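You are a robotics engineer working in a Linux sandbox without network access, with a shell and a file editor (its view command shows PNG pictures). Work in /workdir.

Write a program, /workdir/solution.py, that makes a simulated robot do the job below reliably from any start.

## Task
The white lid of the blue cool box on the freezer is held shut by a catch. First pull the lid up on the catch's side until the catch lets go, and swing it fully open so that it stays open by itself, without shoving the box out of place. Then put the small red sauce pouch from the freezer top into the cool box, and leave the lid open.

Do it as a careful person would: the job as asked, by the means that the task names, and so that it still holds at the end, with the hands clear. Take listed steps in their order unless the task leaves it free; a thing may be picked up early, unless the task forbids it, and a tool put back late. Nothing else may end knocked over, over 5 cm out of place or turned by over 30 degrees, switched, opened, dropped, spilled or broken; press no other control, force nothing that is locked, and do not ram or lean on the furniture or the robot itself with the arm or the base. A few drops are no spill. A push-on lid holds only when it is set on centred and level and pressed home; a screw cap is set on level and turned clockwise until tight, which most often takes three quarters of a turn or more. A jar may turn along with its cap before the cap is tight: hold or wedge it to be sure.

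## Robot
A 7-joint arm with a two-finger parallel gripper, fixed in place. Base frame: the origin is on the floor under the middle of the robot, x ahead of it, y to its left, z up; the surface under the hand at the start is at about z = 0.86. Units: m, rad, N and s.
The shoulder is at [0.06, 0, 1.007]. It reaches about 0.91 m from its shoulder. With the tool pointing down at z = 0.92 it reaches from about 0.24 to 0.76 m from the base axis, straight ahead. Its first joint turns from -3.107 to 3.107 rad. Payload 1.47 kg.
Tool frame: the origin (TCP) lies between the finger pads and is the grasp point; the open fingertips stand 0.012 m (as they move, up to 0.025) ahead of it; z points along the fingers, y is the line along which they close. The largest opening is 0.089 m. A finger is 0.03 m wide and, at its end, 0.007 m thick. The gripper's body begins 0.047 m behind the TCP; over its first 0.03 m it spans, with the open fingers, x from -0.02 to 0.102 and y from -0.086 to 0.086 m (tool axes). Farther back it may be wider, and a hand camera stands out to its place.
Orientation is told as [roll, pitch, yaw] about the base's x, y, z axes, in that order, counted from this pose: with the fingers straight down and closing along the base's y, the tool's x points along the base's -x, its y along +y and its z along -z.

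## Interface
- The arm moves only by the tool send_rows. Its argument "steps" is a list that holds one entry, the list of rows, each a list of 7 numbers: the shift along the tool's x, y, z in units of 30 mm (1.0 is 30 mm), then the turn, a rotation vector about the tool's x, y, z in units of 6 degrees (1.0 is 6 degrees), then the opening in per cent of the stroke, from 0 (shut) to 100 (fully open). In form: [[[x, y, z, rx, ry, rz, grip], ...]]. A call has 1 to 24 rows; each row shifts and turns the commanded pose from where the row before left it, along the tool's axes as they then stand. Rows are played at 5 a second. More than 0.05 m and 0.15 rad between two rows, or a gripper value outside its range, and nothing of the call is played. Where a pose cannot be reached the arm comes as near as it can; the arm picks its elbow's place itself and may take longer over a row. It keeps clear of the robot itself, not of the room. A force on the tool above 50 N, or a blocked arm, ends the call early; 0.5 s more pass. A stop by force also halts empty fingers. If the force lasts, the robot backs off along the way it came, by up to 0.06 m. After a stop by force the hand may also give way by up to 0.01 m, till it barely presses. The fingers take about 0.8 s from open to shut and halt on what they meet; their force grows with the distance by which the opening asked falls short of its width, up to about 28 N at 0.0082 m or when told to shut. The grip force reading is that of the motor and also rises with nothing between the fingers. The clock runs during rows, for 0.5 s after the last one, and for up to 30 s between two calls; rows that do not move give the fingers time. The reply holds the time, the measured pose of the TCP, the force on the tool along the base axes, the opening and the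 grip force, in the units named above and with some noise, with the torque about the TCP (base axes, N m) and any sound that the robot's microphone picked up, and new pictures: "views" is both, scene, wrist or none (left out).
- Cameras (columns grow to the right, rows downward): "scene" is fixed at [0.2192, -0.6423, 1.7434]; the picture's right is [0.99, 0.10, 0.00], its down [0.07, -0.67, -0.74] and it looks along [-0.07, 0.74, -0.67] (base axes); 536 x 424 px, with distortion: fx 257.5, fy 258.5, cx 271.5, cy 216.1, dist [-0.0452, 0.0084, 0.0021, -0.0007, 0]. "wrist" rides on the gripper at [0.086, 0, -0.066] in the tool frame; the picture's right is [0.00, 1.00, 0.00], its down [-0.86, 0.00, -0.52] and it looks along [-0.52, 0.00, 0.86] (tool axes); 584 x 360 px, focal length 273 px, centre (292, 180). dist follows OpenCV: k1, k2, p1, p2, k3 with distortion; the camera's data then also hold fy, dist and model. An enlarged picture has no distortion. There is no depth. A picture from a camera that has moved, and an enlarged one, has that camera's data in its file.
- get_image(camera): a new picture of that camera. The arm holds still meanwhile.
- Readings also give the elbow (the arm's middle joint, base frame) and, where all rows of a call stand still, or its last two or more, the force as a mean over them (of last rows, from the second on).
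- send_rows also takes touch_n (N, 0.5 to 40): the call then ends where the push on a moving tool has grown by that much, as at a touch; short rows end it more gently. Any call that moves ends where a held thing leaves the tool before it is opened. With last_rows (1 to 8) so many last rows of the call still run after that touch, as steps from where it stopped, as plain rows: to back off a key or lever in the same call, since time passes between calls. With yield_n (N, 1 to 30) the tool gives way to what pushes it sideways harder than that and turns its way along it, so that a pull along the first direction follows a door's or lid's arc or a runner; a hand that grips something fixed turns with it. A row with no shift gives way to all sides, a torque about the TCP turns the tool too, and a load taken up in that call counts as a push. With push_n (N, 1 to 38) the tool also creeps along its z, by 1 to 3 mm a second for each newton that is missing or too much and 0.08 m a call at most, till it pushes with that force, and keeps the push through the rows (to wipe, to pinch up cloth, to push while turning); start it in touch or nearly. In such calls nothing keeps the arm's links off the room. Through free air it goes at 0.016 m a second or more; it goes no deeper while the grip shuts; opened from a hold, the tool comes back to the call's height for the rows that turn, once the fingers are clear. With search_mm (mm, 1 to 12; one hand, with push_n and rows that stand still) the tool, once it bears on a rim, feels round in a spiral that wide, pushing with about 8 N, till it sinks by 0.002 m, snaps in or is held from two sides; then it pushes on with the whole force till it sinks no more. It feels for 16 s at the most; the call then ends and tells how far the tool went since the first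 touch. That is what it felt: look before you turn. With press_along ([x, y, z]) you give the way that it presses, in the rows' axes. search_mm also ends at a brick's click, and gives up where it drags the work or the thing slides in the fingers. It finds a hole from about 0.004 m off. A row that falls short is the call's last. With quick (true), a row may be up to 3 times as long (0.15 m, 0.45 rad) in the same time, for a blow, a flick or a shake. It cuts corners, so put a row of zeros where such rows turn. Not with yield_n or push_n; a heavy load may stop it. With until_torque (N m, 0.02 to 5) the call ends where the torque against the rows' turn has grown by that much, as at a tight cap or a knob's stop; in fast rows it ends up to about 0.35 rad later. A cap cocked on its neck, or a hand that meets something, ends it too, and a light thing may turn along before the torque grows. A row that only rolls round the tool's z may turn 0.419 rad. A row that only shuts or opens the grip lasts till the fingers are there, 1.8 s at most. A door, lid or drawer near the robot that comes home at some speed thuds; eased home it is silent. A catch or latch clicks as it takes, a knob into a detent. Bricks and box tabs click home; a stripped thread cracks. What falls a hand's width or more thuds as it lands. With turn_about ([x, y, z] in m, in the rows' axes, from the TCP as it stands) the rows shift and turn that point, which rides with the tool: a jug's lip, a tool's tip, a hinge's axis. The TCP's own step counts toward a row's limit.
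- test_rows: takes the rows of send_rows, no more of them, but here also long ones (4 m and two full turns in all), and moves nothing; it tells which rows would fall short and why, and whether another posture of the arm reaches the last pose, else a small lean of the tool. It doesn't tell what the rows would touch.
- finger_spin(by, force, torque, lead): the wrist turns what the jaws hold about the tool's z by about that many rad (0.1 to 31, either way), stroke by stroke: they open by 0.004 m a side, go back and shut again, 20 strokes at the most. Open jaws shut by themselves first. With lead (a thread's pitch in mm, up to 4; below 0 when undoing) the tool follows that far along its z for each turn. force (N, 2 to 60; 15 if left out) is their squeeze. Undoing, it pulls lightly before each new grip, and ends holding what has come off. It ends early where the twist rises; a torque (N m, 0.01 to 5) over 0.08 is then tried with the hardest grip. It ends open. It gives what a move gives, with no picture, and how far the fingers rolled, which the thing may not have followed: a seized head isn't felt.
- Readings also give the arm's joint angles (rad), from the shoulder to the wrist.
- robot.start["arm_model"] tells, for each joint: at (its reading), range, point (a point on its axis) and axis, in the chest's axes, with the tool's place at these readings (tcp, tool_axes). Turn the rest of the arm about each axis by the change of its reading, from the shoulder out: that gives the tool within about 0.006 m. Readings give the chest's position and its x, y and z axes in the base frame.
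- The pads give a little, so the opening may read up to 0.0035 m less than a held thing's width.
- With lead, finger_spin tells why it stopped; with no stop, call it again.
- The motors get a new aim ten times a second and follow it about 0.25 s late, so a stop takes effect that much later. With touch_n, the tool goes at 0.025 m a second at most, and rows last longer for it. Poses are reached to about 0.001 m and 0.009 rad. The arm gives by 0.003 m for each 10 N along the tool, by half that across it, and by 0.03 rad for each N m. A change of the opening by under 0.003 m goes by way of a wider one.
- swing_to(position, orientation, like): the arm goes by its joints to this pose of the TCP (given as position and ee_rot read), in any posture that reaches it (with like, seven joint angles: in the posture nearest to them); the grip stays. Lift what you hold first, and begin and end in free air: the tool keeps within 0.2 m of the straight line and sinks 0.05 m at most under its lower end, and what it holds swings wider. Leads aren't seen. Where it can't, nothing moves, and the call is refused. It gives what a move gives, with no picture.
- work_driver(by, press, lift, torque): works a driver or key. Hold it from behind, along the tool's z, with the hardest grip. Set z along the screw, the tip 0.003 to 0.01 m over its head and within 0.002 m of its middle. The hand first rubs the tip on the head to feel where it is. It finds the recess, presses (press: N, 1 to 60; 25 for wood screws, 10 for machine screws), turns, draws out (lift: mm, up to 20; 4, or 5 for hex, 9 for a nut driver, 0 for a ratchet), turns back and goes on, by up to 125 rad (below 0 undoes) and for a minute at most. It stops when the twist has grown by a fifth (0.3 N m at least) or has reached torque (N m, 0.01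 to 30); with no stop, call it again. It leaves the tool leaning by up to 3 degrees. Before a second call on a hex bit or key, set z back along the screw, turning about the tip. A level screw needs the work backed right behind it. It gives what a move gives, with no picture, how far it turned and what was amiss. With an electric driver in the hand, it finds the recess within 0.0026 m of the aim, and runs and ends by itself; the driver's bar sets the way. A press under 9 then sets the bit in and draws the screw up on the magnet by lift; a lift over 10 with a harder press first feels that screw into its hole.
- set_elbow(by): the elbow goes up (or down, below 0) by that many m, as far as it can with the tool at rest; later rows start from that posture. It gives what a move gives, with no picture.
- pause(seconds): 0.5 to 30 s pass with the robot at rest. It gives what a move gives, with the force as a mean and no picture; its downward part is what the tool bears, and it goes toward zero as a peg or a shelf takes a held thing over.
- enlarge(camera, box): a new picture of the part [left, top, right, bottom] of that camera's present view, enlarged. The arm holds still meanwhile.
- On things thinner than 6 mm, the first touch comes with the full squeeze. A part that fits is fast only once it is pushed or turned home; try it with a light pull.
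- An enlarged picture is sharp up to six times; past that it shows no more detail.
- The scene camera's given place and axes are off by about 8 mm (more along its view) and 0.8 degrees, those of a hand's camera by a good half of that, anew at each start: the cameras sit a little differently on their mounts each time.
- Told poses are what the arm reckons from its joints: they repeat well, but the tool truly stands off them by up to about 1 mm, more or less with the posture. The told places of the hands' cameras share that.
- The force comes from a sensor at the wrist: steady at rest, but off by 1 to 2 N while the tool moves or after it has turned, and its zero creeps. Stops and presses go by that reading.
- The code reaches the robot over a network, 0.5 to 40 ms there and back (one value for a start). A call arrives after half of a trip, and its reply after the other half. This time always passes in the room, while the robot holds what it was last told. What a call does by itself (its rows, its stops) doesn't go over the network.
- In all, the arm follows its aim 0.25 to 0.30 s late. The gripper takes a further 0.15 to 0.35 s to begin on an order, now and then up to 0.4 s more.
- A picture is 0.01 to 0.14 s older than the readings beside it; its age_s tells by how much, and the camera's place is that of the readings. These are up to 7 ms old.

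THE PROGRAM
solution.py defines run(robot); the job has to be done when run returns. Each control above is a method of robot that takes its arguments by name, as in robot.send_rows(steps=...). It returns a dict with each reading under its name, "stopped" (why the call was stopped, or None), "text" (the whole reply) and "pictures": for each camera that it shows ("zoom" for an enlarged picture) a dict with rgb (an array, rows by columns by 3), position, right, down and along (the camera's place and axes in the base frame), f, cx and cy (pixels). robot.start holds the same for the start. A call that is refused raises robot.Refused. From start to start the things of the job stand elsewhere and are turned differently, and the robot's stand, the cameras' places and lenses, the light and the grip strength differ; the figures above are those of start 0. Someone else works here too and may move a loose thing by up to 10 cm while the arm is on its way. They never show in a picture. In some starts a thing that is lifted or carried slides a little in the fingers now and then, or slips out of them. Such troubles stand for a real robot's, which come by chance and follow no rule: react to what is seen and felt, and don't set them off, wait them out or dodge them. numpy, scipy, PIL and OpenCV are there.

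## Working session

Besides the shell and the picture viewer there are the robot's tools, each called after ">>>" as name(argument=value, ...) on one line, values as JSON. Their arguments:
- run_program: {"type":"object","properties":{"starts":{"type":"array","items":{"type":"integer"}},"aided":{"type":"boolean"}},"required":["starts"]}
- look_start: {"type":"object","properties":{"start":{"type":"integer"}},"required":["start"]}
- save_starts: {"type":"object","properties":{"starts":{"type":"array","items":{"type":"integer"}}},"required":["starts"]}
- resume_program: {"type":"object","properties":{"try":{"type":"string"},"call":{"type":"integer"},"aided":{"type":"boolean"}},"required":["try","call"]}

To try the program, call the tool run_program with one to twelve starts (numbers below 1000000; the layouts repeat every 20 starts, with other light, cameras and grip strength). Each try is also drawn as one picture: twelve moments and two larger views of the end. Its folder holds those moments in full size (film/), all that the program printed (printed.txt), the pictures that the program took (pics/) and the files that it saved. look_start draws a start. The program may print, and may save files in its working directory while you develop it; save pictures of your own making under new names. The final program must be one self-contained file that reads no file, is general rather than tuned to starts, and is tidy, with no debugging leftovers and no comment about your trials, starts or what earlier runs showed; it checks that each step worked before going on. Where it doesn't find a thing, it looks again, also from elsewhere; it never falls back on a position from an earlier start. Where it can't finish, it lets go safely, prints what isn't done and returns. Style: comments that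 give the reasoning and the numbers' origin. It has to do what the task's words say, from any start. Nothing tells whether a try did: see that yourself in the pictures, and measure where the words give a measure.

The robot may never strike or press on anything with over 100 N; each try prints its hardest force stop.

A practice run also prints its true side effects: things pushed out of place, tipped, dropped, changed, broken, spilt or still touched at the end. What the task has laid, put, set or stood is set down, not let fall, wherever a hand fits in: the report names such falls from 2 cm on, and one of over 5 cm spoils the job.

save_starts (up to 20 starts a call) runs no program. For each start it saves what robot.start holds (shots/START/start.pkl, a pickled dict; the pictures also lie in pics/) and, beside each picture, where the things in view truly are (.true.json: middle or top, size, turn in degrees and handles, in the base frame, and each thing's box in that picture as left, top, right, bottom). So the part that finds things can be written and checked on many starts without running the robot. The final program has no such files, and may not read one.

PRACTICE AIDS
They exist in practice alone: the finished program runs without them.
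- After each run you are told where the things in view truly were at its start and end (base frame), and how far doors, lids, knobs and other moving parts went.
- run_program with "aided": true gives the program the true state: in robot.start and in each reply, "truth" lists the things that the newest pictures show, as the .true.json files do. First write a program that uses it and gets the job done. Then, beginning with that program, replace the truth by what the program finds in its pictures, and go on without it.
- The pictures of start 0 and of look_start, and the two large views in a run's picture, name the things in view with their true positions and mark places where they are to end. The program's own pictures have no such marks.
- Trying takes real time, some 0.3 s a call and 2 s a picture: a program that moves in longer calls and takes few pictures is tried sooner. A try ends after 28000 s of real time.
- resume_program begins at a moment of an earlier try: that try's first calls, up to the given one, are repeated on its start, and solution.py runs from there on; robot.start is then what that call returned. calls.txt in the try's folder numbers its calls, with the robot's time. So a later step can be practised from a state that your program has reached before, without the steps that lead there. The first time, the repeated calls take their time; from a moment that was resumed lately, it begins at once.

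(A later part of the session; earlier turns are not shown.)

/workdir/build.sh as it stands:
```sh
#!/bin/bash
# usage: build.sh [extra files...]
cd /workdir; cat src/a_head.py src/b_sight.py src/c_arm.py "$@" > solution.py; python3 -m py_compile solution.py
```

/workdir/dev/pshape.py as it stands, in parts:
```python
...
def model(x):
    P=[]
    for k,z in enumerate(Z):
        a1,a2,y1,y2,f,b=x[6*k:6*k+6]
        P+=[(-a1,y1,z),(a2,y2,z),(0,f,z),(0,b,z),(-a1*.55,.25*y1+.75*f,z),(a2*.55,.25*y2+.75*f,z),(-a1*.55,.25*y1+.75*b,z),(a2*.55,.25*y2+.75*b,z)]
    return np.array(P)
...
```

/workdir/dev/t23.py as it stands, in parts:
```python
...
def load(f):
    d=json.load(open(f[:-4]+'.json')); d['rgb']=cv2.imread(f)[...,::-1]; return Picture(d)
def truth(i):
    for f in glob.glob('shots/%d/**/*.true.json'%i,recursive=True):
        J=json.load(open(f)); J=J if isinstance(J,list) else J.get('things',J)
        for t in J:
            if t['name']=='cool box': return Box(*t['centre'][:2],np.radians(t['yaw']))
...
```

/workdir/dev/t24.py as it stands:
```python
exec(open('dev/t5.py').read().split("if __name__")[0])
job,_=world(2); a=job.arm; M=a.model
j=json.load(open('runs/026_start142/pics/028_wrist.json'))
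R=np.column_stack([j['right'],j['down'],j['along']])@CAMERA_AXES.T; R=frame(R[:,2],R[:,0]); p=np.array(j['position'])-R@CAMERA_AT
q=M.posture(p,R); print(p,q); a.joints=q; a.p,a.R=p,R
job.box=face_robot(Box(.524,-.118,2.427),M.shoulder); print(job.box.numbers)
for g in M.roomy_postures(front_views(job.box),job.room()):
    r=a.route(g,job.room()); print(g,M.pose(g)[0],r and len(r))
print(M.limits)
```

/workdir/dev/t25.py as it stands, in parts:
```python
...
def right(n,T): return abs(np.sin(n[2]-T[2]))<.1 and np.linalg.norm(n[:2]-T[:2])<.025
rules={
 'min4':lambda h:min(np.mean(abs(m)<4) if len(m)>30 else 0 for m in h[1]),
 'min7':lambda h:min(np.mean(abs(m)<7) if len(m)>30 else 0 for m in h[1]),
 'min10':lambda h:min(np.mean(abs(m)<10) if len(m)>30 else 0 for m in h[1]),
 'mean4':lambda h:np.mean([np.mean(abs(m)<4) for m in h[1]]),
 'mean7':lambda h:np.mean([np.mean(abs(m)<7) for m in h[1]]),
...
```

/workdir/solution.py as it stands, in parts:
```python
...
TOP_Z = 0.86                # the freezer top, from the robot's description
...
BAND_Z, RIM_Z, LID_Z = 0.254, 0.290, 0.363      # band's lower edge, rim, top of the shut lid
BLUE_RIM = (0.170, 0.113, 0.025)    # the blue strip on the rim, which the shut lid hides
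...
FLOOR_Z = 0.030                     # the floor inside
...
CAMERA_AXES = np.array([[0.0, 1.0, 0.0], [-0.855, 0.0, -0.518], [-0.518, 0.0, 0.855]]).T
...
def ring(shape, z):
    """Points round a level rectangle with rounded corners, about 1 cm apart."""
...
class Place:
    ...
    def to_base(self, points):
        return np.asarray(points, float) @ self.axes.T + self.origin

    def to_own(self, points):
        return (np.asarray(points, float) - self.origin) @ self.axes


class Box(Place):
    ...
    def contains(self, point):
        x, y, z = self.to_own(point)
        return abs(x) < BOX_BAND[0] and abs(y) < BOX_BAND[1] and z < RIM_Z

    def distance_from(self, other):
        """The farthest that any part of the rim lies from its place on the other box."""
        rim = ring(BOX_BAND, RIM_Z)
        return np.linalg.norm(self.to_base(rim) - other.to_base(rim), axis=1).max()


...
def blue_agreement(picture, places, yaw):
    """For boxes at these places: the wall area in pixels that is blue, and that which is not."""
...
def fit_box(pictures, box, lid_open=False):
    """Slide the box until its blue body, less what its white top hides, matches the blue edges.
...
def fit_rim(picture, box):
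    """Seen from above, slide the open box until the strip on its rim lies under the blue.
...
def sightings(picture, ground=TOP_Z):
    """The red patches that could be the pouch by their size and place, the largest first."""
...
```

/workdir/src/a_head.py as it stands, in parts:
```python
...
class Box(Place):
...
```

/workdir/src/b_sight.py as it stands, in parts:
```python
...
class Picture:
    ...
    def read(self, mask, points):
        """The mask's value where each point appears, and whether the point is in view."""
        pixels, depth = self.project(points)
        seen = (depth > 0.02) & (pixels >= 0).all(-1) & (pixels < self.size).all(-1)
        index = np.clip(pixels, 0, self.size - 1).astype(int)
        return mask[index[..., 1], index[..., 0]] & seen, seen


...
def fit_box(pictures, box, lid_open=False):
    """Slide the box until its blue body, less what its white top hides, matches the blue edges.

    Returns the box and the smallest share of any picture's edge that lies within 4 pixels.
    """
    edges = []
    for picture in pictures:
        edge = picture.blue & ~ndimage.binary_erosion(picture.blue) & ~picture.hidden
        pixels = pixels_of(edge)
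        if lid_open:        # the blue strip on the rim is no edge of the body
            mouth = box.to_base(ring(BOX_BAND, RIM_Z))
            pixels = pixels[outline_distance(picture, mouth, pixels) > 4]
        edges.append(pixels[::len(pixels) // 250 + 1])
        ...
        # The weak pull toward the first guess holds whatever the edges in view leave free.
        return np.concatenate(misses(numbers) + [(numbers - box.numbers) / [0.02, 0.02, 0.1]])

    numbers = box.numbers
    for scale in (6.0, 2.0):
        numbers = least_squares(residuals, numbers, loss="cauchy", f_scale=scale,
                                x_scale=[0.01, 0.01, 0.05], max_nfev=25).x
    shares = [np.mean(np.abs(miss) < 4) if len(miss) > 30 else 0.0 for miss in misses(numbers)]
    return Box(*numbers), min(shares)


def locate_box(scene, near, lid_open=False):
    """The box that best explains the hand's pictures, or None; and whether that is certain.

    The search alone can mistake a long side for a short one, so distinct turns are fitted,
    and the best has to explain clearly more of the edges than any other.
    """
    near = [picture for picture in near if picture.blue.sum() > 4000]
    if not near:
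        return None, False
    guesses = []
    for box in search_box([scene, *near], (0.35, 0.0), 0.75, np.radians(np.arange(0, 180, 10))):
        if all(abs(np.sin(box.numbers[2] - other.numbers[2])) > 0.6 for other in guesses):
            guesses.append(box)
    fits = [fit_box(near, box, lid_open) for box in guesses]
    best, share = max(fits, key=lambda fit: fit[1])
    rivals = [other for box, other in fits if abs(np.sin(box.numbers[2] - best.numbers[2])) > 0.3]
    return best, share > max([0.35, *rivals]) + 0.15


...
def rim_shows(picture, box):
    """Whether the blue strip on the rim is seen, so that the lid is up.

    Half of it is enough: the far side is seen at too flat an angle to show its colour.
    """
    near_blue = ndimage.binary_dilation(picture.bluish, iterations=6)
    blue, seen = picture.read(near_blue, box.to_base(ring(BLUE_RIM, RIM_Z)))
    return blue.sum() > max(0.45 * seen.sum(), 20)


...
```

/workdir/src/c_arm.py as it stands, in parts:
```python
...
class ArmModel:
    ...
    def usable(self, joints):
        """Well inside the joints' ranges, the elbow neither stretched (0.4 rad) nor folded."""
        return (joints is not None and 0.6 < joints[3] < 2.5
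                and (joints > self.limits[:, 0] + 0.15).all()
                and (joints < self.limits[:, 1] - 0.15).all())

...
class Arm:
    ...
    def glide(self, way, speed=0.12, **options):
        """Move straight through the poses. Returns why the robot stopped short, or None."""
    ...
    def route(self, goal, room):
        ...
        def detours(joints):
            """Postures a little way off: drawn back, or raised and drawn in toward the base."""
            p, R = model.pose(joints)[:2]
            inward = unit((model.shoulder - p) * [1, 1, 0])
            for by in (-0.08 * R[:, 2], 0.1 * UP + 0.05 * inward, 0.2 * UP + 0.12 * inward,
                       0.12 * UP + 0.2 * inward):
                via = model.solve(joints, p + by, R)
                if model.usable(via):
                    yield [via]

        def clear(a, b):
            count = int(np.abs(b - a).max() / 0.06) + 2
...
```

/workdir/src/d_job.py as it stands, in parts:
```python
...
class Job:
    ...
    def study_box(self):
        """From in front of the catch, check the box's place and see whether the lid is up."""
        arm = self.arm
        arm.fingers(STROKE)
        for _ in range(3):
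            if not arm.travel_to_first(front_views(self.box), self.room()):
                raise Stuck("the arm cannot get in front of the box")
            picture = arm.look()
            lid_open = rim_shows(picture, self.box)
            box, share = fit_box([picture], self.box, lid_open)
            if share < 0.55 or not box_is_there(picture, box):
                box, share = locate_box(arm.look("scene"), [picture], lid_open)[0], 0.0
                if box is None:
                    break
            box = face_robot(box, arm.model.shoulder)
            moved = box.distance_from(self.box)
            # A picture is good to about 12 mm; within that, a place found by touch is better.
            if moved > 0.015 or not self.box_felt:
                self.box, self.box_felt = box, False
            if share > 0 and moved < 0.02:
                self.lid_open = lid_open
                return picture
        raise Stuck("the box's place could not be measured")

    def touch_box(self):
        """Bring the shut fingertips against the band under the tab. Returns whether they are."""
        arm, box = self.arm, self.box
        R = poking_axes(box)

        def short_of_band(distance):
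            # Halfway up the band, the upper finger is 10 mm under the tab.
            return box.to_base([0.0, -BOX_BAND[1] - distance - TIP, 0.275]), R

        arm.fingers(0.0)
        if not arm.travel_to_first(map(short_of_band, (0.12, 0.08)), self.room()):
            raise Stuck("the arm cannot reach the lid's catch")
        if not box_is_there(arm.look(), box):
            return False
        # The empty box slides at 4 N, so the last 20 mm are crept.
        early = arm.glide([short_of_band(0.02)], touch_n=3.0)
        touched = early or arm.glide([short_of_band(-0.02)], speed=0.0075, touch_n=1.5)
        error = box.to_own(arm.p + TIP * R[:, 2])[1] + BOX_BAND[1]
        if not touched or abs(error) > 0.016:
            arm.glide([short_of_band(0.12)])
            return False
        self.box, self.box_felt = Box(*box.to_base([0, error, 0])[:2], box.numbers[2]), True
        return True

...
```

```bash
cd /workdir && cat >> dev/t25.py <<'EOF'
f=rules['mean4']
for k in range(3):
    D=[]
    for run,st,kk,T,H in R:
        if kk!=k: continue
        good=[f(h) for h in H if right(h[0],T)]; bad=[f(h) for h in H if abs(np.sin(h[0][2]-T[2]))>.3]
        D.append((round(float(max(good)-max(bad)),2),round(float(max(good)),2),run[9:],st))
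    D.sort(); print(k,len(D),D[:14])
EOF
python dev/t25.py | tail -n 3
python - <<'EOF'
def sub(p,pairs):
    s=open(p).read()
    for old,new in pairs:
        assert s.count(old)==1,old
        s=s.replace(old,new)
    open(p,'w').write(s)
sub('/workdir/src/c_arm.py',[
('''            """Postures a little way off: drawn back, or raised and drawn in toward the base."""
''','''            """Postures some way off: drawn back, raised and drawn in, or reared up high."""
'''),
('''                if model.usable(via):
                    yield [via]
''','''                if model.usable(via):
                    yield [via]
            yield [np.array([joints[0], -0.5, 0.0, 1.2, *joints[4:]])]
'''),
])
EOF
python dev/t24.py | head -5
```

```text
0 166 [(-0.0, 0.81, 'start145', 1), (0.04, 0.96, 'start25', 0), (0.05, 0.58, 'start47', 1), (0.05, 0.81, 'start65', 1), (0.05, 0.96, 'start25', 1), (0.06, 0.59, 'start47', 0), (0.07, 0.88, 'start145', 0), (0.07, 0.96, 'start105', 0), (0.08, 0.54, 'start61', 1), (0.08, 0.63, 'start42', 1), (0.08, 0.64, 'start67', 0), (0.08, 0.66, 'start101', 1), (0.08, 0.74, 'start28', 0), (0.08, 0.96, 'start105', 1)]
1 50 [(0.06, 0.49, 'start101', 0), (0.06, 0.57, 'start47', 1), (0.08, 0.52, 'start101', 1), (0.08, 0.63, 'start47', 0), (0.08, 0.66, 'start42', 0), (0.09, 0.59, 'start61', 0), (0.09, 0.6, 'start40', 1), (0.09, 0.61, 'start42', 1), (0.09, 0.62, 'start28', 0), (0.1, 0.64, 'start141', 0), (0.1, 0.69, 'start27', 1), (0.1, 0.7, 'start67', 1), (0.1, 0.71, 'start107', 0), (0.1, 0.73, 'start106', 0)]
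2 36 [(0.09, 0.53, 'start101', 0), (0.09, 0.56, 'start47', 1), (0.11, 0.61, 'start47', 0), (0.11, 0.7, 'start67', 0), (0.11, 0.72, 'start67', 1), (0.12, 0.56, 'start101', 1), (0.12, 0.63, 'start42', 1), (0.12, 0.77, 'start106', 0), (0.13, 0.62, 'start142', 1), (0.13, 0.69, 'start141', 0), (0.13, 0.77, 'start106', 1), (0.14, 0.56, 'start61', 1), (0.15, 0.59, 'start141', 1), (0.15, 0.62, 'start142', 0)]
[0.28 0.25 1.26] [ 1.49  0.02  0.    1.64 -1.13  2.39  1.96]
[ 0.52 -0.12  5.57]
[-1.67  0.3   0.    1.3   1.21  2.34 -1.85] [ 0.24 -0.38  1.26] 4
[-1.53  0.55  0.    0.77  1.3   2.41 -1.6 ] [ 0.29 -0.39  1.3 ] 4
[-1.89 -0.1   0.    1.83  1.18  2.25 -1.95] [ 0.19 -0.32  1.25] 4
```

```bash
cd /workdir && python - <<'EOF'
def sub(p,pairs):
    s=open(p).read()
    for old,new in pairs:
        assert s.count(old)==1,old
        s=s.replace(old,new)
    open(p,'w').write(s)
sub('/workdir/src/b_sight.py',[
('''    Returns the box and the smallest share of any picture's edge that lies within 4 pixels.
''','''    Returns the box and the share of the edges that lies within 4 pixels. That is a mean over
    the pictures, since the camera's mounting error can put any one of them that far off.
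'''),
('return Box(*numbers), min(shares)','return Box(*numbers), np.mean(shares)'),
('share > max([0.35, *rivals]) + 0.15','share > max([0.4, *rivals]) + 0.1'),
])
EOF
./build.sh src/d_job.py; python dev/t22.py | tail -n 16; for s in 140 145; do echo $s; awk '{printf "%s:%s ", $1, substr($4,1,2)}' runs/026_start$s/calls.txt; echo; ls runs/026_start$s/pics/*.png | sed 's/.*\///' | tr '\n' ' '; done
```

```text
0 2
    [ 0.52  -0.15   2.443] [ 0.517 -0.134  2.353] 0.67
    [ 0.51  -0.06   0.873] [ 0.516 -0.052  0.795] 0.54
    [ 0.56 -0.08  0.  ] [ 0.552 -0.055  0.35 ] 0.31
    [ 0.51  -0.13   1.571] [ 0.517 -0.134  2.353] 0.67
1 3
    [ 0.52  -0.14   2.443] [ 0.518 -0.135  2.349] 0.61
    [ 0.51  -0.06   0.873] [ 0.518 -0.053  0.781] 0.47
    [ 0.56 -0.08  0.  ] [ 0.545 -0.096 -0.157] 0.22
    [ 0.51  -0.13   1.571] [ 0.504 -0.132  1.659] 0.2
2 4
    [ 0.52  -0.14   2.443] [ 0.519 -0.133  2.361] 0.62
    [ 0.51  -0.06   0.873] [ 0.519 -0.056  0.758] 0.47
    [ 0.56 -0.08  0.  ] [ 0.545 -0.095 -0.078] 0.18
    [ 0.51  -0.13   1.571] [ 0.519 -0.133  2.361] 0.62
[ 0.524 -0.118  2.427]
140
1:se 2:se 3:pa 4:ge 5:ge 6:se 7:sw 8:sw 9:sw 10:sw 11:pa 12:ge 13:se 14:sw 15:sw 16:pa 17:ge 18:se 19:se 20:se 21:pa 22:se 23:pa 24:se 25:se 26:se 27:se 28:se 29:sw 30:sw 31:sw 32:pa 33:ge 34:se 35:sw 36:sw 37:sw 38:sw 39:pa 40:ge 41:sw 42:sw 43:sw 44:se 45:pa 46:ge 47:se 48:se 49:pa 50:ge 51:se 52:se 53:se 54:se 55:se 56:pa 57:se 58:pa 59:se 60:pa 61:se 62:pa 63:se 64:se 65:pa 66:se 67:pa 68:se 69:se 70:sw 71:sw 72:pa 73:ge 74:se 75:sw 76:sw 77:sw 78:pa 79:ge 80:sw 81:se 82:pa 83:ge 84:se 85:se 86:pa 87:ge 88:se 89:se 90:se 91:se 92:se 93:pa 94:se 95:pa 96:se 97:pa 98:se 99:pa 100:se 101:se 102:sw 103:sw 104:pa 105:ge 106:se 107:sw 108:sw 109:sw 110:pa 111:ge 112:sw 113:sw 114:se 115:pa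 116:ge 117:se 118:se 119:pa 120:ge 121:se 122:se 123:se 124:se 125:se 126:pa 127:ge 128:se 129:pa 130:se 131:pa 132:se 133:pa 134:se 135:pa 136:se 137:sw 138:sw 139:pa 140:ge 141:se 142:sw 143:sw 144:sw 145:sw 146:pa 147:ge 
000_scene.png 000_wrist.png 004_wrist.png 005_scene.png 014_wrist.png 020_wrist.png 042_wrist.png 050_wrist.png 057_wrist.png 062_wrist.png 091_wrist.png 098_wrist.png 103_wrist.png 107_wrist.png 128_wrist.png 135_wrist.png 141_wrist.png 145_wrist.png 153_wrist.png 168_wrist.png 176_wrist.png 145
1:se 2:se 3:pa 4:ge 5:ge 6:se 7:pa 8:ge 9:ge 10:se 11:sw 12:sw 13:sw 14:pa 15:ge 16:se 17:sw 18:sw 19:pa 20:ge 21:se 22:se 23:se 24:pa 25:se 26:pa 27:se 28:se 29:se 30:se 31:se 32:sw 33:sw 34:sw 35:pa 36:ge 37:se 38:sw 39:sw 40:sw 41:pa 42:ge 43:sw 44:sw 45:se 46:pa 47:ge 48:se 49:se 50:pa 51:ge 52:se 53:se 54:se 55:se 56:se 57:pa 58:se 59:pa 60:se 61:pa 62:se 63:pa 64:se 65:se 66:sw 67:sw 68:sw 69:pa 70:ge 71:se 72:sw 73:sw 74:sw 75:pa 76:ge 77:sw 78:se 79:pa 80:ge 81:se 82:se 83:pa 84:ge 85:se 86:se 87:se 88:se 89:se 90:pa 91:ge 92:se 93:pa 94:se 95:pa 96:se 97:pa 98:se 99:pa 100:se 101:sw 102:sw 103:pa 104:ge 105:se 106:sw 107:sw 108:sw 109:sw 110:pa 111:ge 
000_scene.png 000_wrist.png 004_wrist.png 005_scene.png 009_wrist.png 010_scene.png 018_wrist.png 024_wrist.png 046_wrist.png 053_wrist.png 059_wrist.png 064_wrist.png 088_wrist.png 095_wrist.png 100_wrist.png 104_wrist.png 113_wrist.png 128_wrist.png 136_wrist.png 
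```

View /workdir/runs/026_start140/film.png

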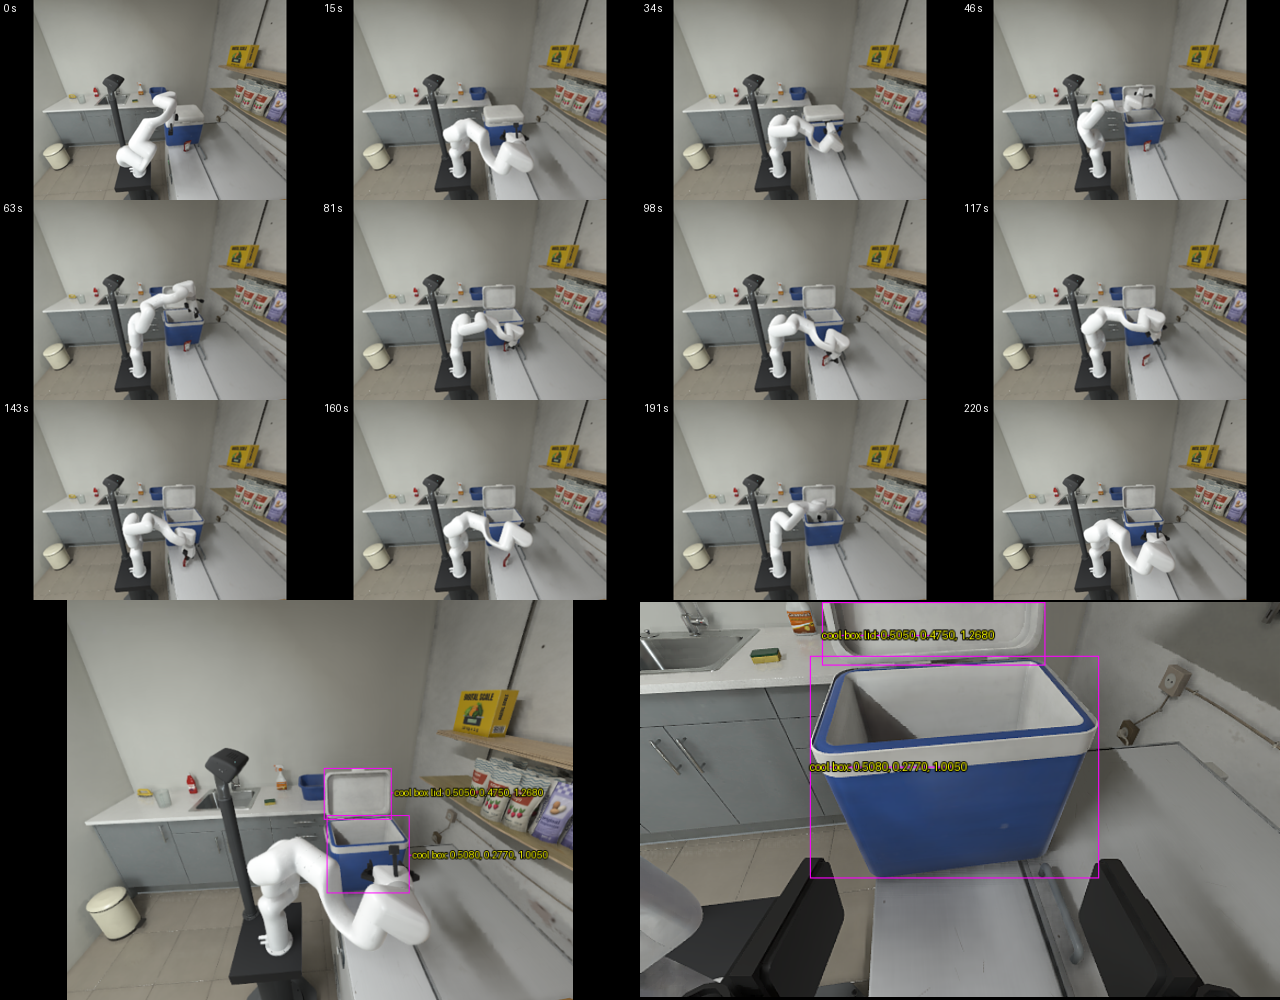

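```bash
cd /workdir && ./build.sh src/d_job.py dev/wrap.py
```

```text
(no output)
```

>>> run_program(starts=[142,152,153,154,155,156,157,158,159,161,162,167])

```text
start 142: the program ran to its end; ended at 121 s after 78 calls; force stops 0; side effects: none; picture: runs/027_start142/film.png
truly, at the start (base frame, m): cool box lid middle [0.518, -0.127, 1.187], turned to -0.0 degrees (shut 0.0, open 105.0); small chilli sauce pouch middle [0.3, -0.424, 0.92], turned 171.0 degrees; cool box middle [0.52, -0.127, 1.005], turned -45.0 degrees; cool box handle middle [0.613, -0.029, 1.085], turned to -96.0 degrees (shut -96.0, open 96.0)
truly, at the end (base frame, m): cool box lid middle [0.658, 0.014, 1.268], turned to 105.0 degrees (shut 0.0, open 105.0); small chilli sauce pouch middle [0.497, -0.106, 0.947]; cool box middle [0.519, -0.128, 1.005], turned -45.0 degrees
truly, parts that move: cool box lid turns from 0 (shut) to 105 (open) degrees: -0 at the start, -0 to 105 on the way, 105 at the end; cool box handle turns from -96 (shut) to 96 (open) degrees: -96 at the start, -96 to -96 on the way, -96 at the end; left freezer lid turns from 0 (shut) to 56 (open) degrees: -0 at the start, -0 to -0 on the way, -0 at the end; left carton flap turns from 0 (shut) to 190 (open) degrees: 234.1 at the start, 234.1 to 234.1 on the way, 234.1 at the end

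start 152: the program ran to its end; ended at 118 s after 75 calls; force stops 0; side effects: none; picture: runs/027_start152/film.png
truly, at the start (base frame, m): cool box lid middle [0.506, 0.327, 1.187], turned to -0.0 degrees (shut 0.0, open 105.0); small chilli sauce pouch middle [0.501, -0.262, 0.92], turned 157.0 degrees; cool box middle [0.508, 0.328, 1.005], turned 0.0 degrees
truly, at the end (base frame, m): cool box lid middle [0.505, 0.525, 1.268], turned to 105.0 degrees (shut 0.0, open 105.0); small chilli sauce pouch middle [0.486, 0.332, 0.947]; cool box middle [0.508, 0.327, 1.005], turned 0.0 degrees
truly, parts that move: cool box lid turns from 0 (shut) to 105 (open) degrees: -0 at the start, -0 to 105 on the way, 105 at the end; cool box handle turns from -96 (shut) to 96 (open) degrees: -96 at the start, -96 to -96 on the way, -96 at the end; left carton flap turns from 0 (shut) to 190 (open) degrees: 234.1 at the start, 234.1 to 234.1 on the way, 234.1 at the end; front carton flap turns from 0 (shut) to 190 (open) degrees: 255.9 at the start, 255.9 to 255.9 on the way, 255.9 at the end

start 153: the program ran to its end; ended at 121 s after 76 calls; force stops 0; side effects: none; picture: runs/027_start153/film.png
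truly, at the start (base frame, m): cool box lid middle [0.456, 0.277, 1.187], turned to -0.0 degrees (shut 0.0, open 105.0); small chilli sauce pouch middle [0.397, 0.069, 0.92], turned -175.0 degrees; cool box middle [0.458, 0.278, 1.005], turned 0.0 degrees; cool box handle middle [0.454, 0.413, 1.085], turned to -96.0 degrees (shut -96.0, open 96.0)
truly, at the end (base frame, m): cool box lid middle [0.455, 0.475, 1.268], turned to 105.0 degrees (shut 0.0, open 105.0); small chilli sauce pouch middle [0.43, 0.288, 0.947]; cool box middle [0.458, 0.277, 1.005], turned 0.0 degrees
truly, parts that move: cool box lid turns from 0 (shut) to 105 (open) degrees: -0 at the start, -0 to 105 on the way, 105 at the end; cool box handle turns from -96 (shut) to 96 (open) degrees: -96 at the start, -96 to -96 on the way, -96 at the end

start 154: the program ran to its end; ended at 154 s after 101 calls; force stops 0; side effects: none; picture: runs/027_start154/film.png
truly, at the start (base frame, m): cool box lid middle [0.506, 0.277, 1.187], turned to -0.0 degrees (shut 0.0, open 105.0); small chilli sauce pouch middle [0.582, -0.164, 0.92], turned -127.0 degrees; cool box middle [0.508, 0.278, 1.005], turned 0.0 degrees
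truly, at the end (base frame, m): cool box lid middle [0.505, 0.475, 1.268], turned to 105.0 degrees (shut 0.0, open 105.0); small chilli sauce pouch middle [0.495, 0.276, 0.947]; cool box middle [0.508, 0.277, 1.005], turned 0.0 degrees
truly, parts that move: cool box lid turns from 0 (shut) to 105 (open) degrees: -0 at the start, -0 to 105 on the way, 105 at the end; cool box handle turns from -96 (shut) to 96 (open) degrees: -96 at the start, -96 to -96 on the way, -96 at the end; left carton flap turns from 0 (shut) to 190 (open) degrees: 234.1 at the start, 234.1 to 234.1 on the way, 234.1 at the end; left freezer lid turns from 0 (shut) to 56 (open) degrees: -0 at the start, -0 to -0 on the way, -0 at the end

start 155: the program ran to its end; ended at 117 s after 75 calls; force stops 0; side effects: none; picture: runs/027_start155/film.png
truly, at the start (base frame, m): cool box lid middle [0.233, 0.553, 1.187], turned to -0.0 degrees (shut 0.0, open 105.0); small chilli sauce pouch middle [0.572, 0.145, 0.92], turned 152.0 degrees; cool box middle [0.233, 0.555, 1.005], turned 45.0 degrees
truly, at the end (base frame, m): cool box lid middle [0.092, 0.693, 1.268], turned to 105.0 degrees (shut 0.0, open 105.0); small chilli sauce pouch middle [0.217, 0.56, 0.947]; cool box middle [0.234, 0.555, 1.005], turned 45.0 degrees
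truly, parts that move: cool box lid turns from 0 (shut) to 105 (open) degrees: -0 at the start, -0 to 105 on the way, 105 at the end; cool box handle turns from -96 (shut) to 96 (open) degrees: -96 at the start, -96 to -96 on the way, -96 at the end; left carton flap turns from 0 (shut) to 190 (open) degrees: 234.1 at the start, 234.1 to 234.1 on the way, 234.1 at the end

start 156: the program ran to its end; ended at 163 s after 107 calls; force stops 0; side effects: none; picture: runs/027_start156/film.png
truly, at the start (base frame, m): cool box lid middle [0.506, 0.327, 1.187], turned to -0.0 degrees (shut 0.0, open 105.0); small chilli sauce pouch middle [0.499, 0.127, 0.92], turned -133.0 degrees; cool box middle [0.508, 0.328, 1.005], turned 0.0 degrees
truly, at the end (base frame, m): cool box lid middle [0.505, 0.525, 1.268], turned to 105.0 degrees (shut 0.0, open 105.0); cool box middle [0.508, 0.327, 1.005], turned 0.0 degrees
truly, parts that move: cool box lid turns from 0 (shut) to 105 (open) degrees: -0 at the start, -0 to 105 on the way, 105 at the end; cool box handle turns from -96 (shut) to 96 (open) degrees: -96 at the start, -96 to -96 on the way, -96 at the end; left freezer lid turns from 0 (shut) to 56 (open) degrees: -0 at the start, -0 to -0 on the way, -0 at the end

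start 157: the program ran to its end; ended at 122 s after 77 calls; force stops 0; side effects: none; picture: runs/027_start157/film.png
truly, at the start (base frame, m): cool box lid middle [0.589, -0.127, 1.187], turned to -0.0 degrees (shut 0.0, open 105.0); small chilli sauce pouch middle [0.416, -0.348, 0.92], turned 67.0 degrees; cool box middle [0.59, -0.127, 1.005], turned -45.0 degrees; cool box handle middle [0.684, -0.029, 1.085], turned to -96.0 degrees (shut -96.0, open 96.0)
truly, at the end (base frame, m): cool box lid middle [0.729, 0.014, 1.268], turned to 105.0 degrees (shut 0.0, open 105.0); small chilli sauce pouch middle [0.592, -0.108, 0.947]; cool box middle [0.59, -0.128, 1.005], turned -45.0 degrees
truly, parts that move: cool box lid turns from 0 (shut) to 105 (open) degrees: -0 at the start, -0 to 105 on the way, 105 at the end; cool box handle turns from -96 (shut) to 96 (open) degrees: -96 at the start, -96 to -96 on the way, -96 at the end; left freezer lid turns from 0 (shut) to 56 (open) degrees: -0 at the start, -0 to -0 on the way, -0 at the end

start 158: the program ran to its end; ended at 120 s after 75 calls; force stops 0; side effects: none; picture: runs/027_start158/film.png
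truly, at the start (base frame, m): cool box lid middle [0.506, 0.277, 1.187], turned to -0.0 degrees (shut 0.0, open 105.0); small chilli sauce pouch middle [0.603, -0.234, 0.92], turned -82.0 degrees; cool box middle [0.508, 0.278, 1.005], turned 0.0 degrees; cool box handle middle [0.504, 0.413, 1.085], turned to -96.0 degrees (shut -96.0, open 96.0)
truly, at the end (base frame, m): cool box lid middle [0.505, 0.475, 1.268], turned to 105.0 degrees (shut 0.0, open 105.0); small chilli sauce pouch middle [0.506, 0.291, 0.947]; cool box middle [0.508, 0.277, 1.005], turned 0.0 degrees
truly, parts that move: cool box lid turns from 0 (shut) to 105 (open) degrees: -0 at the start, -0 to 105 on the way, 105 at the end; cool box handle turns from -96 (shut) to 96 (open) degrees: -96 at the start, -96 to -96 on the way, -96 at the end; left carton flap turns from 0 (shut) to 190 (open) degrees: 234.1 at the start, 234.1 to 234.1 on the way, 234.1 at the end; front carton flap turns from 0 (shut) to 190 (open) degrees: 255.9 at the start, 255.9 to 255.9 on the way, 255.9 at the end; left freezer lid turns from 0 (shut) to 56 (open) degrees: -0 at the start, -0 to -0 on the way, -0 at the end

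start 159: the program ran to its end; ended at 127 s after 77 calls; force stops 0; side effects: none; picture: runs/027_start159/film.png
truly, at the start (base frame, m): cool box lid middle [0.303, 0.483, 1.187], turned to -0.0 degrees (shut 0.0, open 105.0); small chilli sauce pouch middle [0.361, 0.258, 0.92], turned -40.0 degrees; cool box middle [0.304, 0.484, 1.005], turned 45.0 degrees
truly, at the end (base frame, m): cool box lid middle [0.163, 0.623, 1.268], turned to 105.0 degrees (shut 0.0, open 105.0); small chilli sauce pouch middle [0.285, 0.509, 0.947]; cool box middle [0.305, 0.484, 1.005], turned 45.0 degrees
truly, parts that move: cool box lid turns from 0 (shut) to 105 (open) degrees: -0 at the start, -0 to 105 on the way, 105 at the end; cool box handle turns from -96 (shut) to 96 (open) degrees: -96 at the start, -96 to -96 on the way, -96 at the end

start 161: the program ran to its end; ended at 125 s after 77 calls; force stops 0; side effects: none; picture: runs/027_start161/film.png
truly, at the start (base frame, m): cool box lid middle [0.518, -0.127, 1.187], turned to -0.0 degrees (shut 0.0, open 105.0); small chilli sauce pouch middle [0.239, -0.514, 0.92], turned -45.0 degrees; cool box middle [0.52, -0.127, 1.005], turned -45.0 degrees; cool box handle middle [0.613, -0.029, 1.085], turned to -96.0 degrees (shut -96.0, open 96.0)
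truly, at the end (base frame, m): cool box lid middle [0.658, 0.014, 1.268], turned to 105.0 degrees (shut 0.0, open 105.0); small chilli sauce pouch middle [0.491, -0.11, 0.947]; cool box middle [0.519, -0.128, 1.005], turned -45.0 degrees
truly, parts that move: cool box lid turns from 0 (shut) to 105 (open) degrees: -0 at the start, -0 to 105 on the way, 105 at the end; cool box handle turns from -96 (shut) to 96 (open) degrees: -96 at the start, -96 to -96 on the way, -96 at the end; left carton flap turns from 0 (shut) to 190 (open) degrees: 234.1 at the start, 234.1 to 234.1 on the way, 234.1 at the end; left freezer lid turns from 0 (shut) to 56 (open) degrees: -0 at the start, -0 to -0 on the way, -0 at the end

start 162: the program ran to its end; ended at 139 s after 85 calls; force stops 0; side effects: none; picture: runs/027_start162/film.png
truly, at the start (base frame, m): cool box lid middle [0.518, -0.127, 1.187], turned to -0.0 degrees (shut 0.0, open 105.0); small chilli sauce pouch middle [0.3, -0.424, 0.92], turned 171.0 degrees; cool box middle [0.52, -0.127, 1.005], turned -45.0 degrees; cool box handle middle [0.613, -0.029, 1.085], turned to -96.0 degrees (shut -96.0, open 96.0)
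truly, at the end (base frame, m): cool box lid middle [0.658, 0.014, 1.268], turned to 105.0 degrees (shut 0.0, open 105.0); small chilli sauce pouch middle [0.511, -0.105, 0.947]; cool box middle [0.519, -0.128, 1.005], turned -45.0 degrees
truly, parts that move: cool box lid turns from 0 (shut) to 105 (open) degrees: -0 at the start, -0 to 105 on the way, 105 at the end; cool box handle turns from -96 (shut) to 96 (open) degrees: -96 at the start, -96 to -96 on the way, -96 at the end; left carton flap turns from 0 (shut) to 190 (open) degrees: 234.1 at the start, 234.1 to 234.1 on the way, 234.1 at the end; left freezer lid turns from 0 (shut) to 56 (open) degrees: -0 at the start, -0 to -0 on the way, -0 at the end

start 167: the program ran to its end; ended at 132 s after 82 calls; force stops 0; side effects: none; picture: runs/027_start167/film.png
truly, at the start (base frame, m): cool box lid middle [0.553, -0.162, 1.187], turned to -0.0 degrees (shut 0.0, open 105.0); small chilli sauce pouch middle [0.402, -0.353, 0.92], turned 101.0 degrees; cool box middle [0.555, -0.163, 1.005], turned -45.0 degrees; cool box handle middle [0.649, -0.064, 1.085], turned to -96.0 degrees (shut -96.0, open 96.0)
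truly, at the end (base frame, m): cool box lid middle [0.693, -0.021, 1.268], turned to 105.0 degrees (shut 0.0, open 105.0); small chilli sauce pouch middle [0.537, -0.138, 0.947]; cool box middle [0.555, -0.163, 1.005], turned -45.0 degrees
truly, parts that move: cool box lid turns from 0 (shut) to 105 (open) degrees: -0 at the start, -0 to 105 on the way, 105 at the end; cool box handle turns from -96 (shut) to 96 (open) degrees: -96 at the start, -96 to -96 on the way, -96 at the end; left freezer lid turns from 0 (shut) to 56 (open) degrees: -0 at the start, -0 to -0 on the way, -0 at the end
```

```bash
cd /workdir && python dev/sum.py 027 | cut -c1-220; cat > dev/t26.py <<'EOF'
# margins of the picture tests over all saved tries
import sys,json,glob,pickle,numpy as np,cv2
sys.path.insert(0,'/workdir'); sys.path.insert(0,'/workdir/dev')
from solution import *
from t23 import load,truth
from multiprocessing import Pool
def one(run):
    n=int(run.split('start')[1]); B=truth(n%20); out=[]; opened=False; touched=False
    for f in sorted(glob.glob(run+'/pics/*_wrist.png'))[1:]:
        j=json.load(open(f[:-4]+'.json')); c=B.to_own(j['position']); al=np.array(j['along'])@B.axes; tag=run[5:]+'/'+f[-13:-10]
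        R=np.column_stack([j['right'],j['down'],j['along']])@CAMERA_AXES.T; z=R[:,2]@B.axes
        if abs(z[2])<.05 and z[1]>.95:
            P=load(f); h,m=blue_agreement(P,B.numbers[None,:2],B.numbers[2]); out.append(('touch hit',h[0],tag)); out.append(('touch hit/miss',h[0]/(m[0]+1),tag)); touched=True
        elif al[1]>.55 and al[2]<-.55 and c[1]<-.3 and abs(np.linalg.norm(c-[0,-.1,.17])-.47)<.025 and z[2]>-.6:
            P=load(f); nb=ndimage.binary_dilation(P.bluish,iterations=6); b,s=P.read(nb,B.to_base(ring(BLUE_RIM,RIM_Z)))
            out.append(('rim open' if touched else 'rim shut (neg)',(1 if touched else -1)*b.sum()/s.sum(),tag))
            box,share=fit_box([P],B,touched); out.append(('front share',share,tag)); out.append(('front err (neg)',-box.distance_from(B),tag))
            h,m=blue_agreement(P,box.numbers[None,:2],box.numbers[2]); out.append(('front hit/miss',h[0]/(m[0]+1),tag))
            if not touched: e=B.to_own(box.to_base([0,-.128,0])); out.append(('tab x (neg)',-abs(e[0]),tag)); out.append(('tab y (neg)',-abs(e[1]+.128),tag))
        elif touched and abs(c[0])<.25 and abs(c[1])<.2 and c[2]>.33:
            P=load(f)
            if c[2]>.505:
                r=fit_rim(P,B); out.append(('rim fit err (neg)',-r.distance_from(B) if r else -1,tag))
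            elif np.linalg.norm(np.cross(B.to_own(B.to_base([0,0,FLOOR_Z]))-c,al))<.03:
                S=[s for s in sightings(P,TOP_Z+FLOOR_Z) if B.contains(s.point)]
                out.append(('in area',S[0].area if S else 0,tag)); out.append(('in span',S[0].span if S else 0,tag))
    return out
if __name__=='__main__':
    runs={}
    for r in sorted(glob.glob('runs/01[1-4]*')+glob.glob('runs/02[2-9]*')+glob.glob('runs/03*')): runs[r.split('start')[1]]=r
    R=sum(Pool(2).map(one,list(runs.values())),[])
    for k in sorted({r[0] for r in R}):
        V=sorted((float(r[1]),r[2]) for r in R if r[0]==k); v=[x[0] for x in V]
        print(k,len(V),'median %.3f'%np.median(v),[('%.3f'%a,b) for a,b in V[:5]])
EOF
./build.sh src/d_job.py; time OMP_NUM_THREADS=1 OPENBLAS_NUM_THREADS=1 python dev/t26.py
```

```text
027_start142 touch lift find take raise set put pouch=T | #11 REFUSED it found no way there; nothing moved
027_start152 touch lift find take raise set put pouch=T | 
027_start153 touch lift find take raise set put pouch=T | 
027_start154 touch lift find take raise! find take raise set put pouch=T | #53 STOP stopped in row 1: the held thing left the tool; the commande
027_start155 touch lift find take raise set put pouch=T | #71 REFUSED it found no way there; nothing moved
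027_start156 touch lift find take raise! find take raise set put pouch=T | #55 STOP stopped in row 5: the held thing left the tool; the commande
027_start157 touch lift find take raise set put pouch=T | 
027_start158 touch lift find take raise set put pouch=T | 
027_start159 touch lift find take raise set put pouch=T | 
027_start161 touch lift find take raise set put pouch=T | #11 REFUSED it found no way there; nothing moved
027_start162 touch lift find take raise set put pouch=T | #18 REFUSED it found no way there; nothing moved
027_start167 touch lift find take raise set put pouch=T | #78 REFUSED it found no way there; nothing moved
front err (neg) 259 median -0.007 [('-0.017', '026_start148/099'), ('-0.016', '013_start44/107'), ('-0.016', '013_start44/026'), ('-0.016', '013_start44/054'), ('-0.015', '013_start49/014')]
front hit/miss 259 median 19975.705 [('28.661', '014_start65/070'), ('29.356', '022_start105/046'), ('29.391', '011_start25/046'), ('29.422', '011_start25/018'), ('29.475', '022_start105/018')]
front share 259 median 0.985 [('0.687', '012_start59/013'), ('0.688', '025_start139/012'), ('0.688', '027_start159/012'), ('0.708', '026_start148/044'), ('0.711', '011_start26/028')]
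in area 78 median 576.000 [('0.000', '014_start24/073'), ('0.000', '014_start61/124'), ('256.000', '014_start65/155'), ('259.000', '027_start155/083'), ('368.000', '026_start145/128')]
in span 78 median 0.092 [('0.000', '014_start24/073'), ('0.000', '014_start61/124'), ('0.054', '027_start155/083'), ('0.054', '014_start65/155'), ('0.064', '027_start142/088')]
rim fit err (neg) 59 median -0.005 [('-0.013', '022_start107/080'), ('-0.013', '023_start119/069'), ('-0.012', '023_start103/069'), ('-0.010', '026_start147/080'), ('-0.009', '023_start117/081')]
rim open 172 median 0.758 [('0.532', '023_start103/042'), ('0.532', '023_start103/093'), ('0.637', '022_start107/054'), ('0.637', '022_start107/107'), ('0.685', '011_start28/054')]
rim shut (neg) 87 median 0.000 [('0.000', '011_start22/027'), ('0.000', '011_start23/014'), ('0.000', '011_start25/018'), ('0.000', '011_start26/028'), ('0.000', '011_start27/023')]
tab x (neg) 87 median -0.002 [('-0.009', '026_start149/014'), ('-0.009', '011_start25/018'), ('-0.009', '011_start31/014'), ('-0.007', '013_start43/014'), ('-0.007', '023_start117/026')]
tab y (neg) 87 median -0.002 [('-0.012', '013_start44/026'), ('-0.012', '013_start44/023'), ('-0.011', '026_start148/016'), ('-0.009', '026_start147/026'), ('-0.009', '013_start49/014')]
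touch hit 85 median 64845.855 [('56679.246', '025_start120/026'), ('57618.444', '012_start40/026'), ('58375.292', '013_start44/032'), ('58484.088', '026_start145/024'), ('59064.030', '027_start156/019')]
touch hit/miss 85 median 64845.855 [('8.192', '011_start28/032'), ('8.296', '013_start49/020'), ('9.831', '013_start56/020'), ('10.238', '013_start44/032'), ('10.290', '025_start120/026')]
real	0m12.790s
user	0m22.938s
sys	0m0.654s
```

```bash
cd /workdir && for s in 142 155 162 167; do echo == $s; grep -B2 -A2 REFUSED runs/027_start$s/log.txt | cut -c1-150; done; grep -l REFUSED runs/0*/log.txt | wc -l; ls runs/0*/log.txt | wc -l; grep -h -A1 REFUSED runs/0*/log.txt | grep -v '^--' | awk '{print $2}' | sort | uniq -c
```

```text
== 142
 #9 swing t13.1 p[ 0.366 -0.131  1.289] F[-0.8, -1.2, 1.8] gap 0.0887 q[-0.6, 0.1, -0.2, 1.0, 0.7, 2.5, -2.1]
 #10 swing t14.5 p[ 0.319 -0.288  1.279] F[-1.2, -1.3, 2.1] gap 0.0887 q[-1.2, 0.3, -0.1, 1.0, 1.0, 2.5, -1.9]
 #11 swing_to REFUSED it found no way there; nothing moved
 #12 send_ t17.0 p[ 0.15  -0.421  1.28 ] F[-1.1, -1.7, 2.4] gap 0.0887 q[-1.7, 0.5, -0.2, 1.0, 1.4, 2.5, -1.7]
 #13 swing t18.3 p[ 0.213 -0.376  1.261] F[-1.3, -2.1, 2.3] gap 0.0887 q[-1.7, 0.2, -0.0, 1.4, 1.2, 2.3, -1.9]
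== 155
 #69 swing t110.8 p[0.341 0.459 1.21 ] F[-0.8, 2.0, -0.5] gap 0.0889 q[0.9, 0.1, -0.1, 1.4, 0.5, 1.5, -0.5]
 #70 swing t112.1 p[0.453 0.375 1.234] F[-1.4, 2.7, -0.7] gap 0.0889 q[0.4, 0.4, 0.0, 1.0, 0.9, 1.9, -1.0]
 #71 swing_to REFUSED it found no way there; nothing moved
 #72 send_ t114.6 p[0.524 0.19  1.28 ] F[-2.3, 4.5, -1.4] gap 0.0889 q[-0.1, 0.7, 0.1, 0.7, 1.4, 2.3, -1.5]
 #73 swing t115.9 p[0.477 0.253 1.261] F[-2.0, 4.6, -1.4] gap 0.0889 q[-0.0, 0.4, 0.1, 1.2, 1.3, 2.1, -1.7]
== 162
 #16 swing t29.0 p[ 0.289 -0.122  1.316] F[-0.2, 3.3, -1.5] gap 0.0889 q[-0.4, -0.1, -0.3, 1.0, 0.4, 2.5, -2.1]
 #17 swing t30.7 p[ 0.299 -0.256  1.286] F[-0.7, 3.8, -1.4] gap 0.0889 q[-1.1, 0.2, -0.2, 1.0, 0.9, 2.5, -1.9]
 #18 swing_to REFUSED it found no way there; nothing moved
 #19 send_ t33.2 p[ 0.152 -0.416  1.28 ] F[-0.9, 4.1, -0.4] gap 0.0889 q[-1.7, 0.5, -0.3, 1.0, 1.5, 2.6, -1.8]
 #20 swing t34.5 p[ 0.216 -0.37   1.262] F[-1.0, 4.1, 0.1] gap 0.0889 q[-1.7, 0.2, -0.0, 1.4, 1.2, 2.3, -1.9]
== 167
 #76 swing t125.3 p[ 0.466 -0.26   1.218] F[0.7, -1.1, -1.3] gap 0.0883 q[-0.8, -0.1, -0.0, 1.6, 0.5, 1.5, -0.5]
 #77 swing t126.7 p[ 0.386 -0.379  1.244] F[1.2, 0.0, -3.1] gap 0.0890 q[-1.3, 0.3, -0.0, 1.1, 0.9, 2.0, -1.1]
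 #78 swing_to REFUSED it found no way there; nothing moved
 #79 send_ t129.2 p[ 0.187 -0.45   1.281] F[1.2, 0.7, -3.3] gap 0.0890 q[-1.8, 0.6, -0.0, 0.8, 1.4, 2.4, -1.6]
 #80 swing t130.5 p[ 0.249 -0.403  1.262] F[1.3, 0.6, -3.3] gap 0.0890 q[-1.6, 0.3, -0.0, 1.3, 1.3, 2.3, -1.8]
30
100
     19 send_
     11 swing
     35 swing_to
```

```bash
cd /workdir && python - <<'EOF'
def sub(p,pairs):
    s=open(p).read()
    for old,new in pairs:
        assert s.count(old)==1,old
        s=s.replace(old,new)
    open(p,'w').write(s)
sub('/workdir/src/b_sight.py',[
('''    Half of it is enough: the far side is seen at too flat an angle to show its colour.
''','''    A third of it is enough: the far parts are seen at too flat an angle to show their colour.
'''),
('max(0.45 * seen.sum(), 20)','max(seen.sum() / 3, 20)'),
])
sub('/workdir/src/d_job.py',[
('''            moved = box.distance_from(self.box)
            # A picture is good to about 12 mm; within that, a place found by touch is better.
            if moved > 0.015 or not self.box_felt:
                self.box, self.box_felt = box, False
            if share > 0 and moved < 0.02:
''','''            # A picture can be 20 mm off at a far corner; within that, touch is the better measure.
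            moved = box.distance_from(self.box) > 0.02
            if moved or not self.box_felt:
                self.box, self.box_felt = box, False
            if share > 0 and not moved:
'''),
('''        # The empty box slides at 4 N, so the last 20 mm are crept.
        early = arm.glide([short_of_band(0.02)], touch_n=3.0)
        touched = early or arm.glide([short_of_band(-0.02)], speed=0.0075, touch_n=1.5)
''','''        # The empty box slides at 4 N, so the hand creeps for as far as the picture may be off.
        early = arm.glide([short_of_band(0.022)], touch_n=3.0)
        touched = early or arm.glide([short_of_band(-0.022)], speed=0.0075, touch_n=1.5)
'''),
('abs(error) > 0.016','abs(error) > 0.02'),
])
EOF
sed -n '/def touch_box/,/def open_lid/p' src/d_job.py; grep -h -B3 'touch_box.*True' runs/02[5-7]*/log.txt | grep STOP | sed 's/.*stopped in row/row/' | cut -c1-8 | sort | uniq -c
```

```text
    def touch_box(self):
        """Bring the shut fingertips against the band under the tab. Returns whether they are."""
        arm, box = self.arm, self.box
        R = poking_axes(box)

        def short_of_band(distance):
            # Halfway up the band, the upper finger is 10 mm under the tab.
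            return box.to_base([0.0, -BOX_BAND[1] - distance - TIP, 0.275]), R

        arm.fingers(0.0)
        if not arm.travel_to_first(map(short_of_band, (0.12, 0.08)), self.room()):
            raise Stuck("the arm cannot reach the lid's catch")
        if not box_is_there(arm.look(), box):
            return False
        # The empty box slides at 4 N, so the hand creeps for as far as the picture may be off.
        early = arm.glide([short_of_band(0.022)], touch_n=3.0)
        touched = early or arm.glide([short_of_band(-0.022)], speed=0.0075, touch_n=1.5)
        error = box.to_own(arm.p + TIP * R[:, 2])[1] + BOX_BAND[1]
        if not touched or abs(error) > 0.02:
            arm.glide([short_of_band(0.12)])
            return False
        self.box, self.box_felt = Box(*box.to_base([0, error, 0])[:2], box.numbers[2]), True
        return True

    def lift_lid(self):
        """Push the tab up until the catch lets go, then on past the lid's balance point."""
        arm, box = self.arm, self.box
        arm.shift(-0.002 * arm.R[:, 2])
        free = arm.force()
        # The catch lets go below 4 N. Far more than that is no catch, and is not forced.
        stopped = arm.glide(list(lifting_way(box, (0, 2, 4))), touch_n=20.0)
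        # Off its seat, the lid bears on the fingers with 2.3 N.
        if not stopped and (free - arm.force())[2] > 1.0:
            # The lid balances at 75 degrees; at 90 the tips are still well short of its stop.
            arm.glide(list(lifting_way(box, range(5, 95, 5))), speed=0.05)
            self.lid_open = True
        arm.shift(-0.10 * box.axes[:, 1])

    def open_lid(self):
      1 row 12: 
      1 row 13: 
      3 row 15: 
      8 row 16: 
      2 row 17: 
      1 row 18: 
      2 row 19: 
```

```bash
cd /workdir && ./build.sh src/d_job.py && awk 'length>100' solution.py | wc -l && ./build.sh src/d_job.py dev/wrap.py
```

```text
0
```

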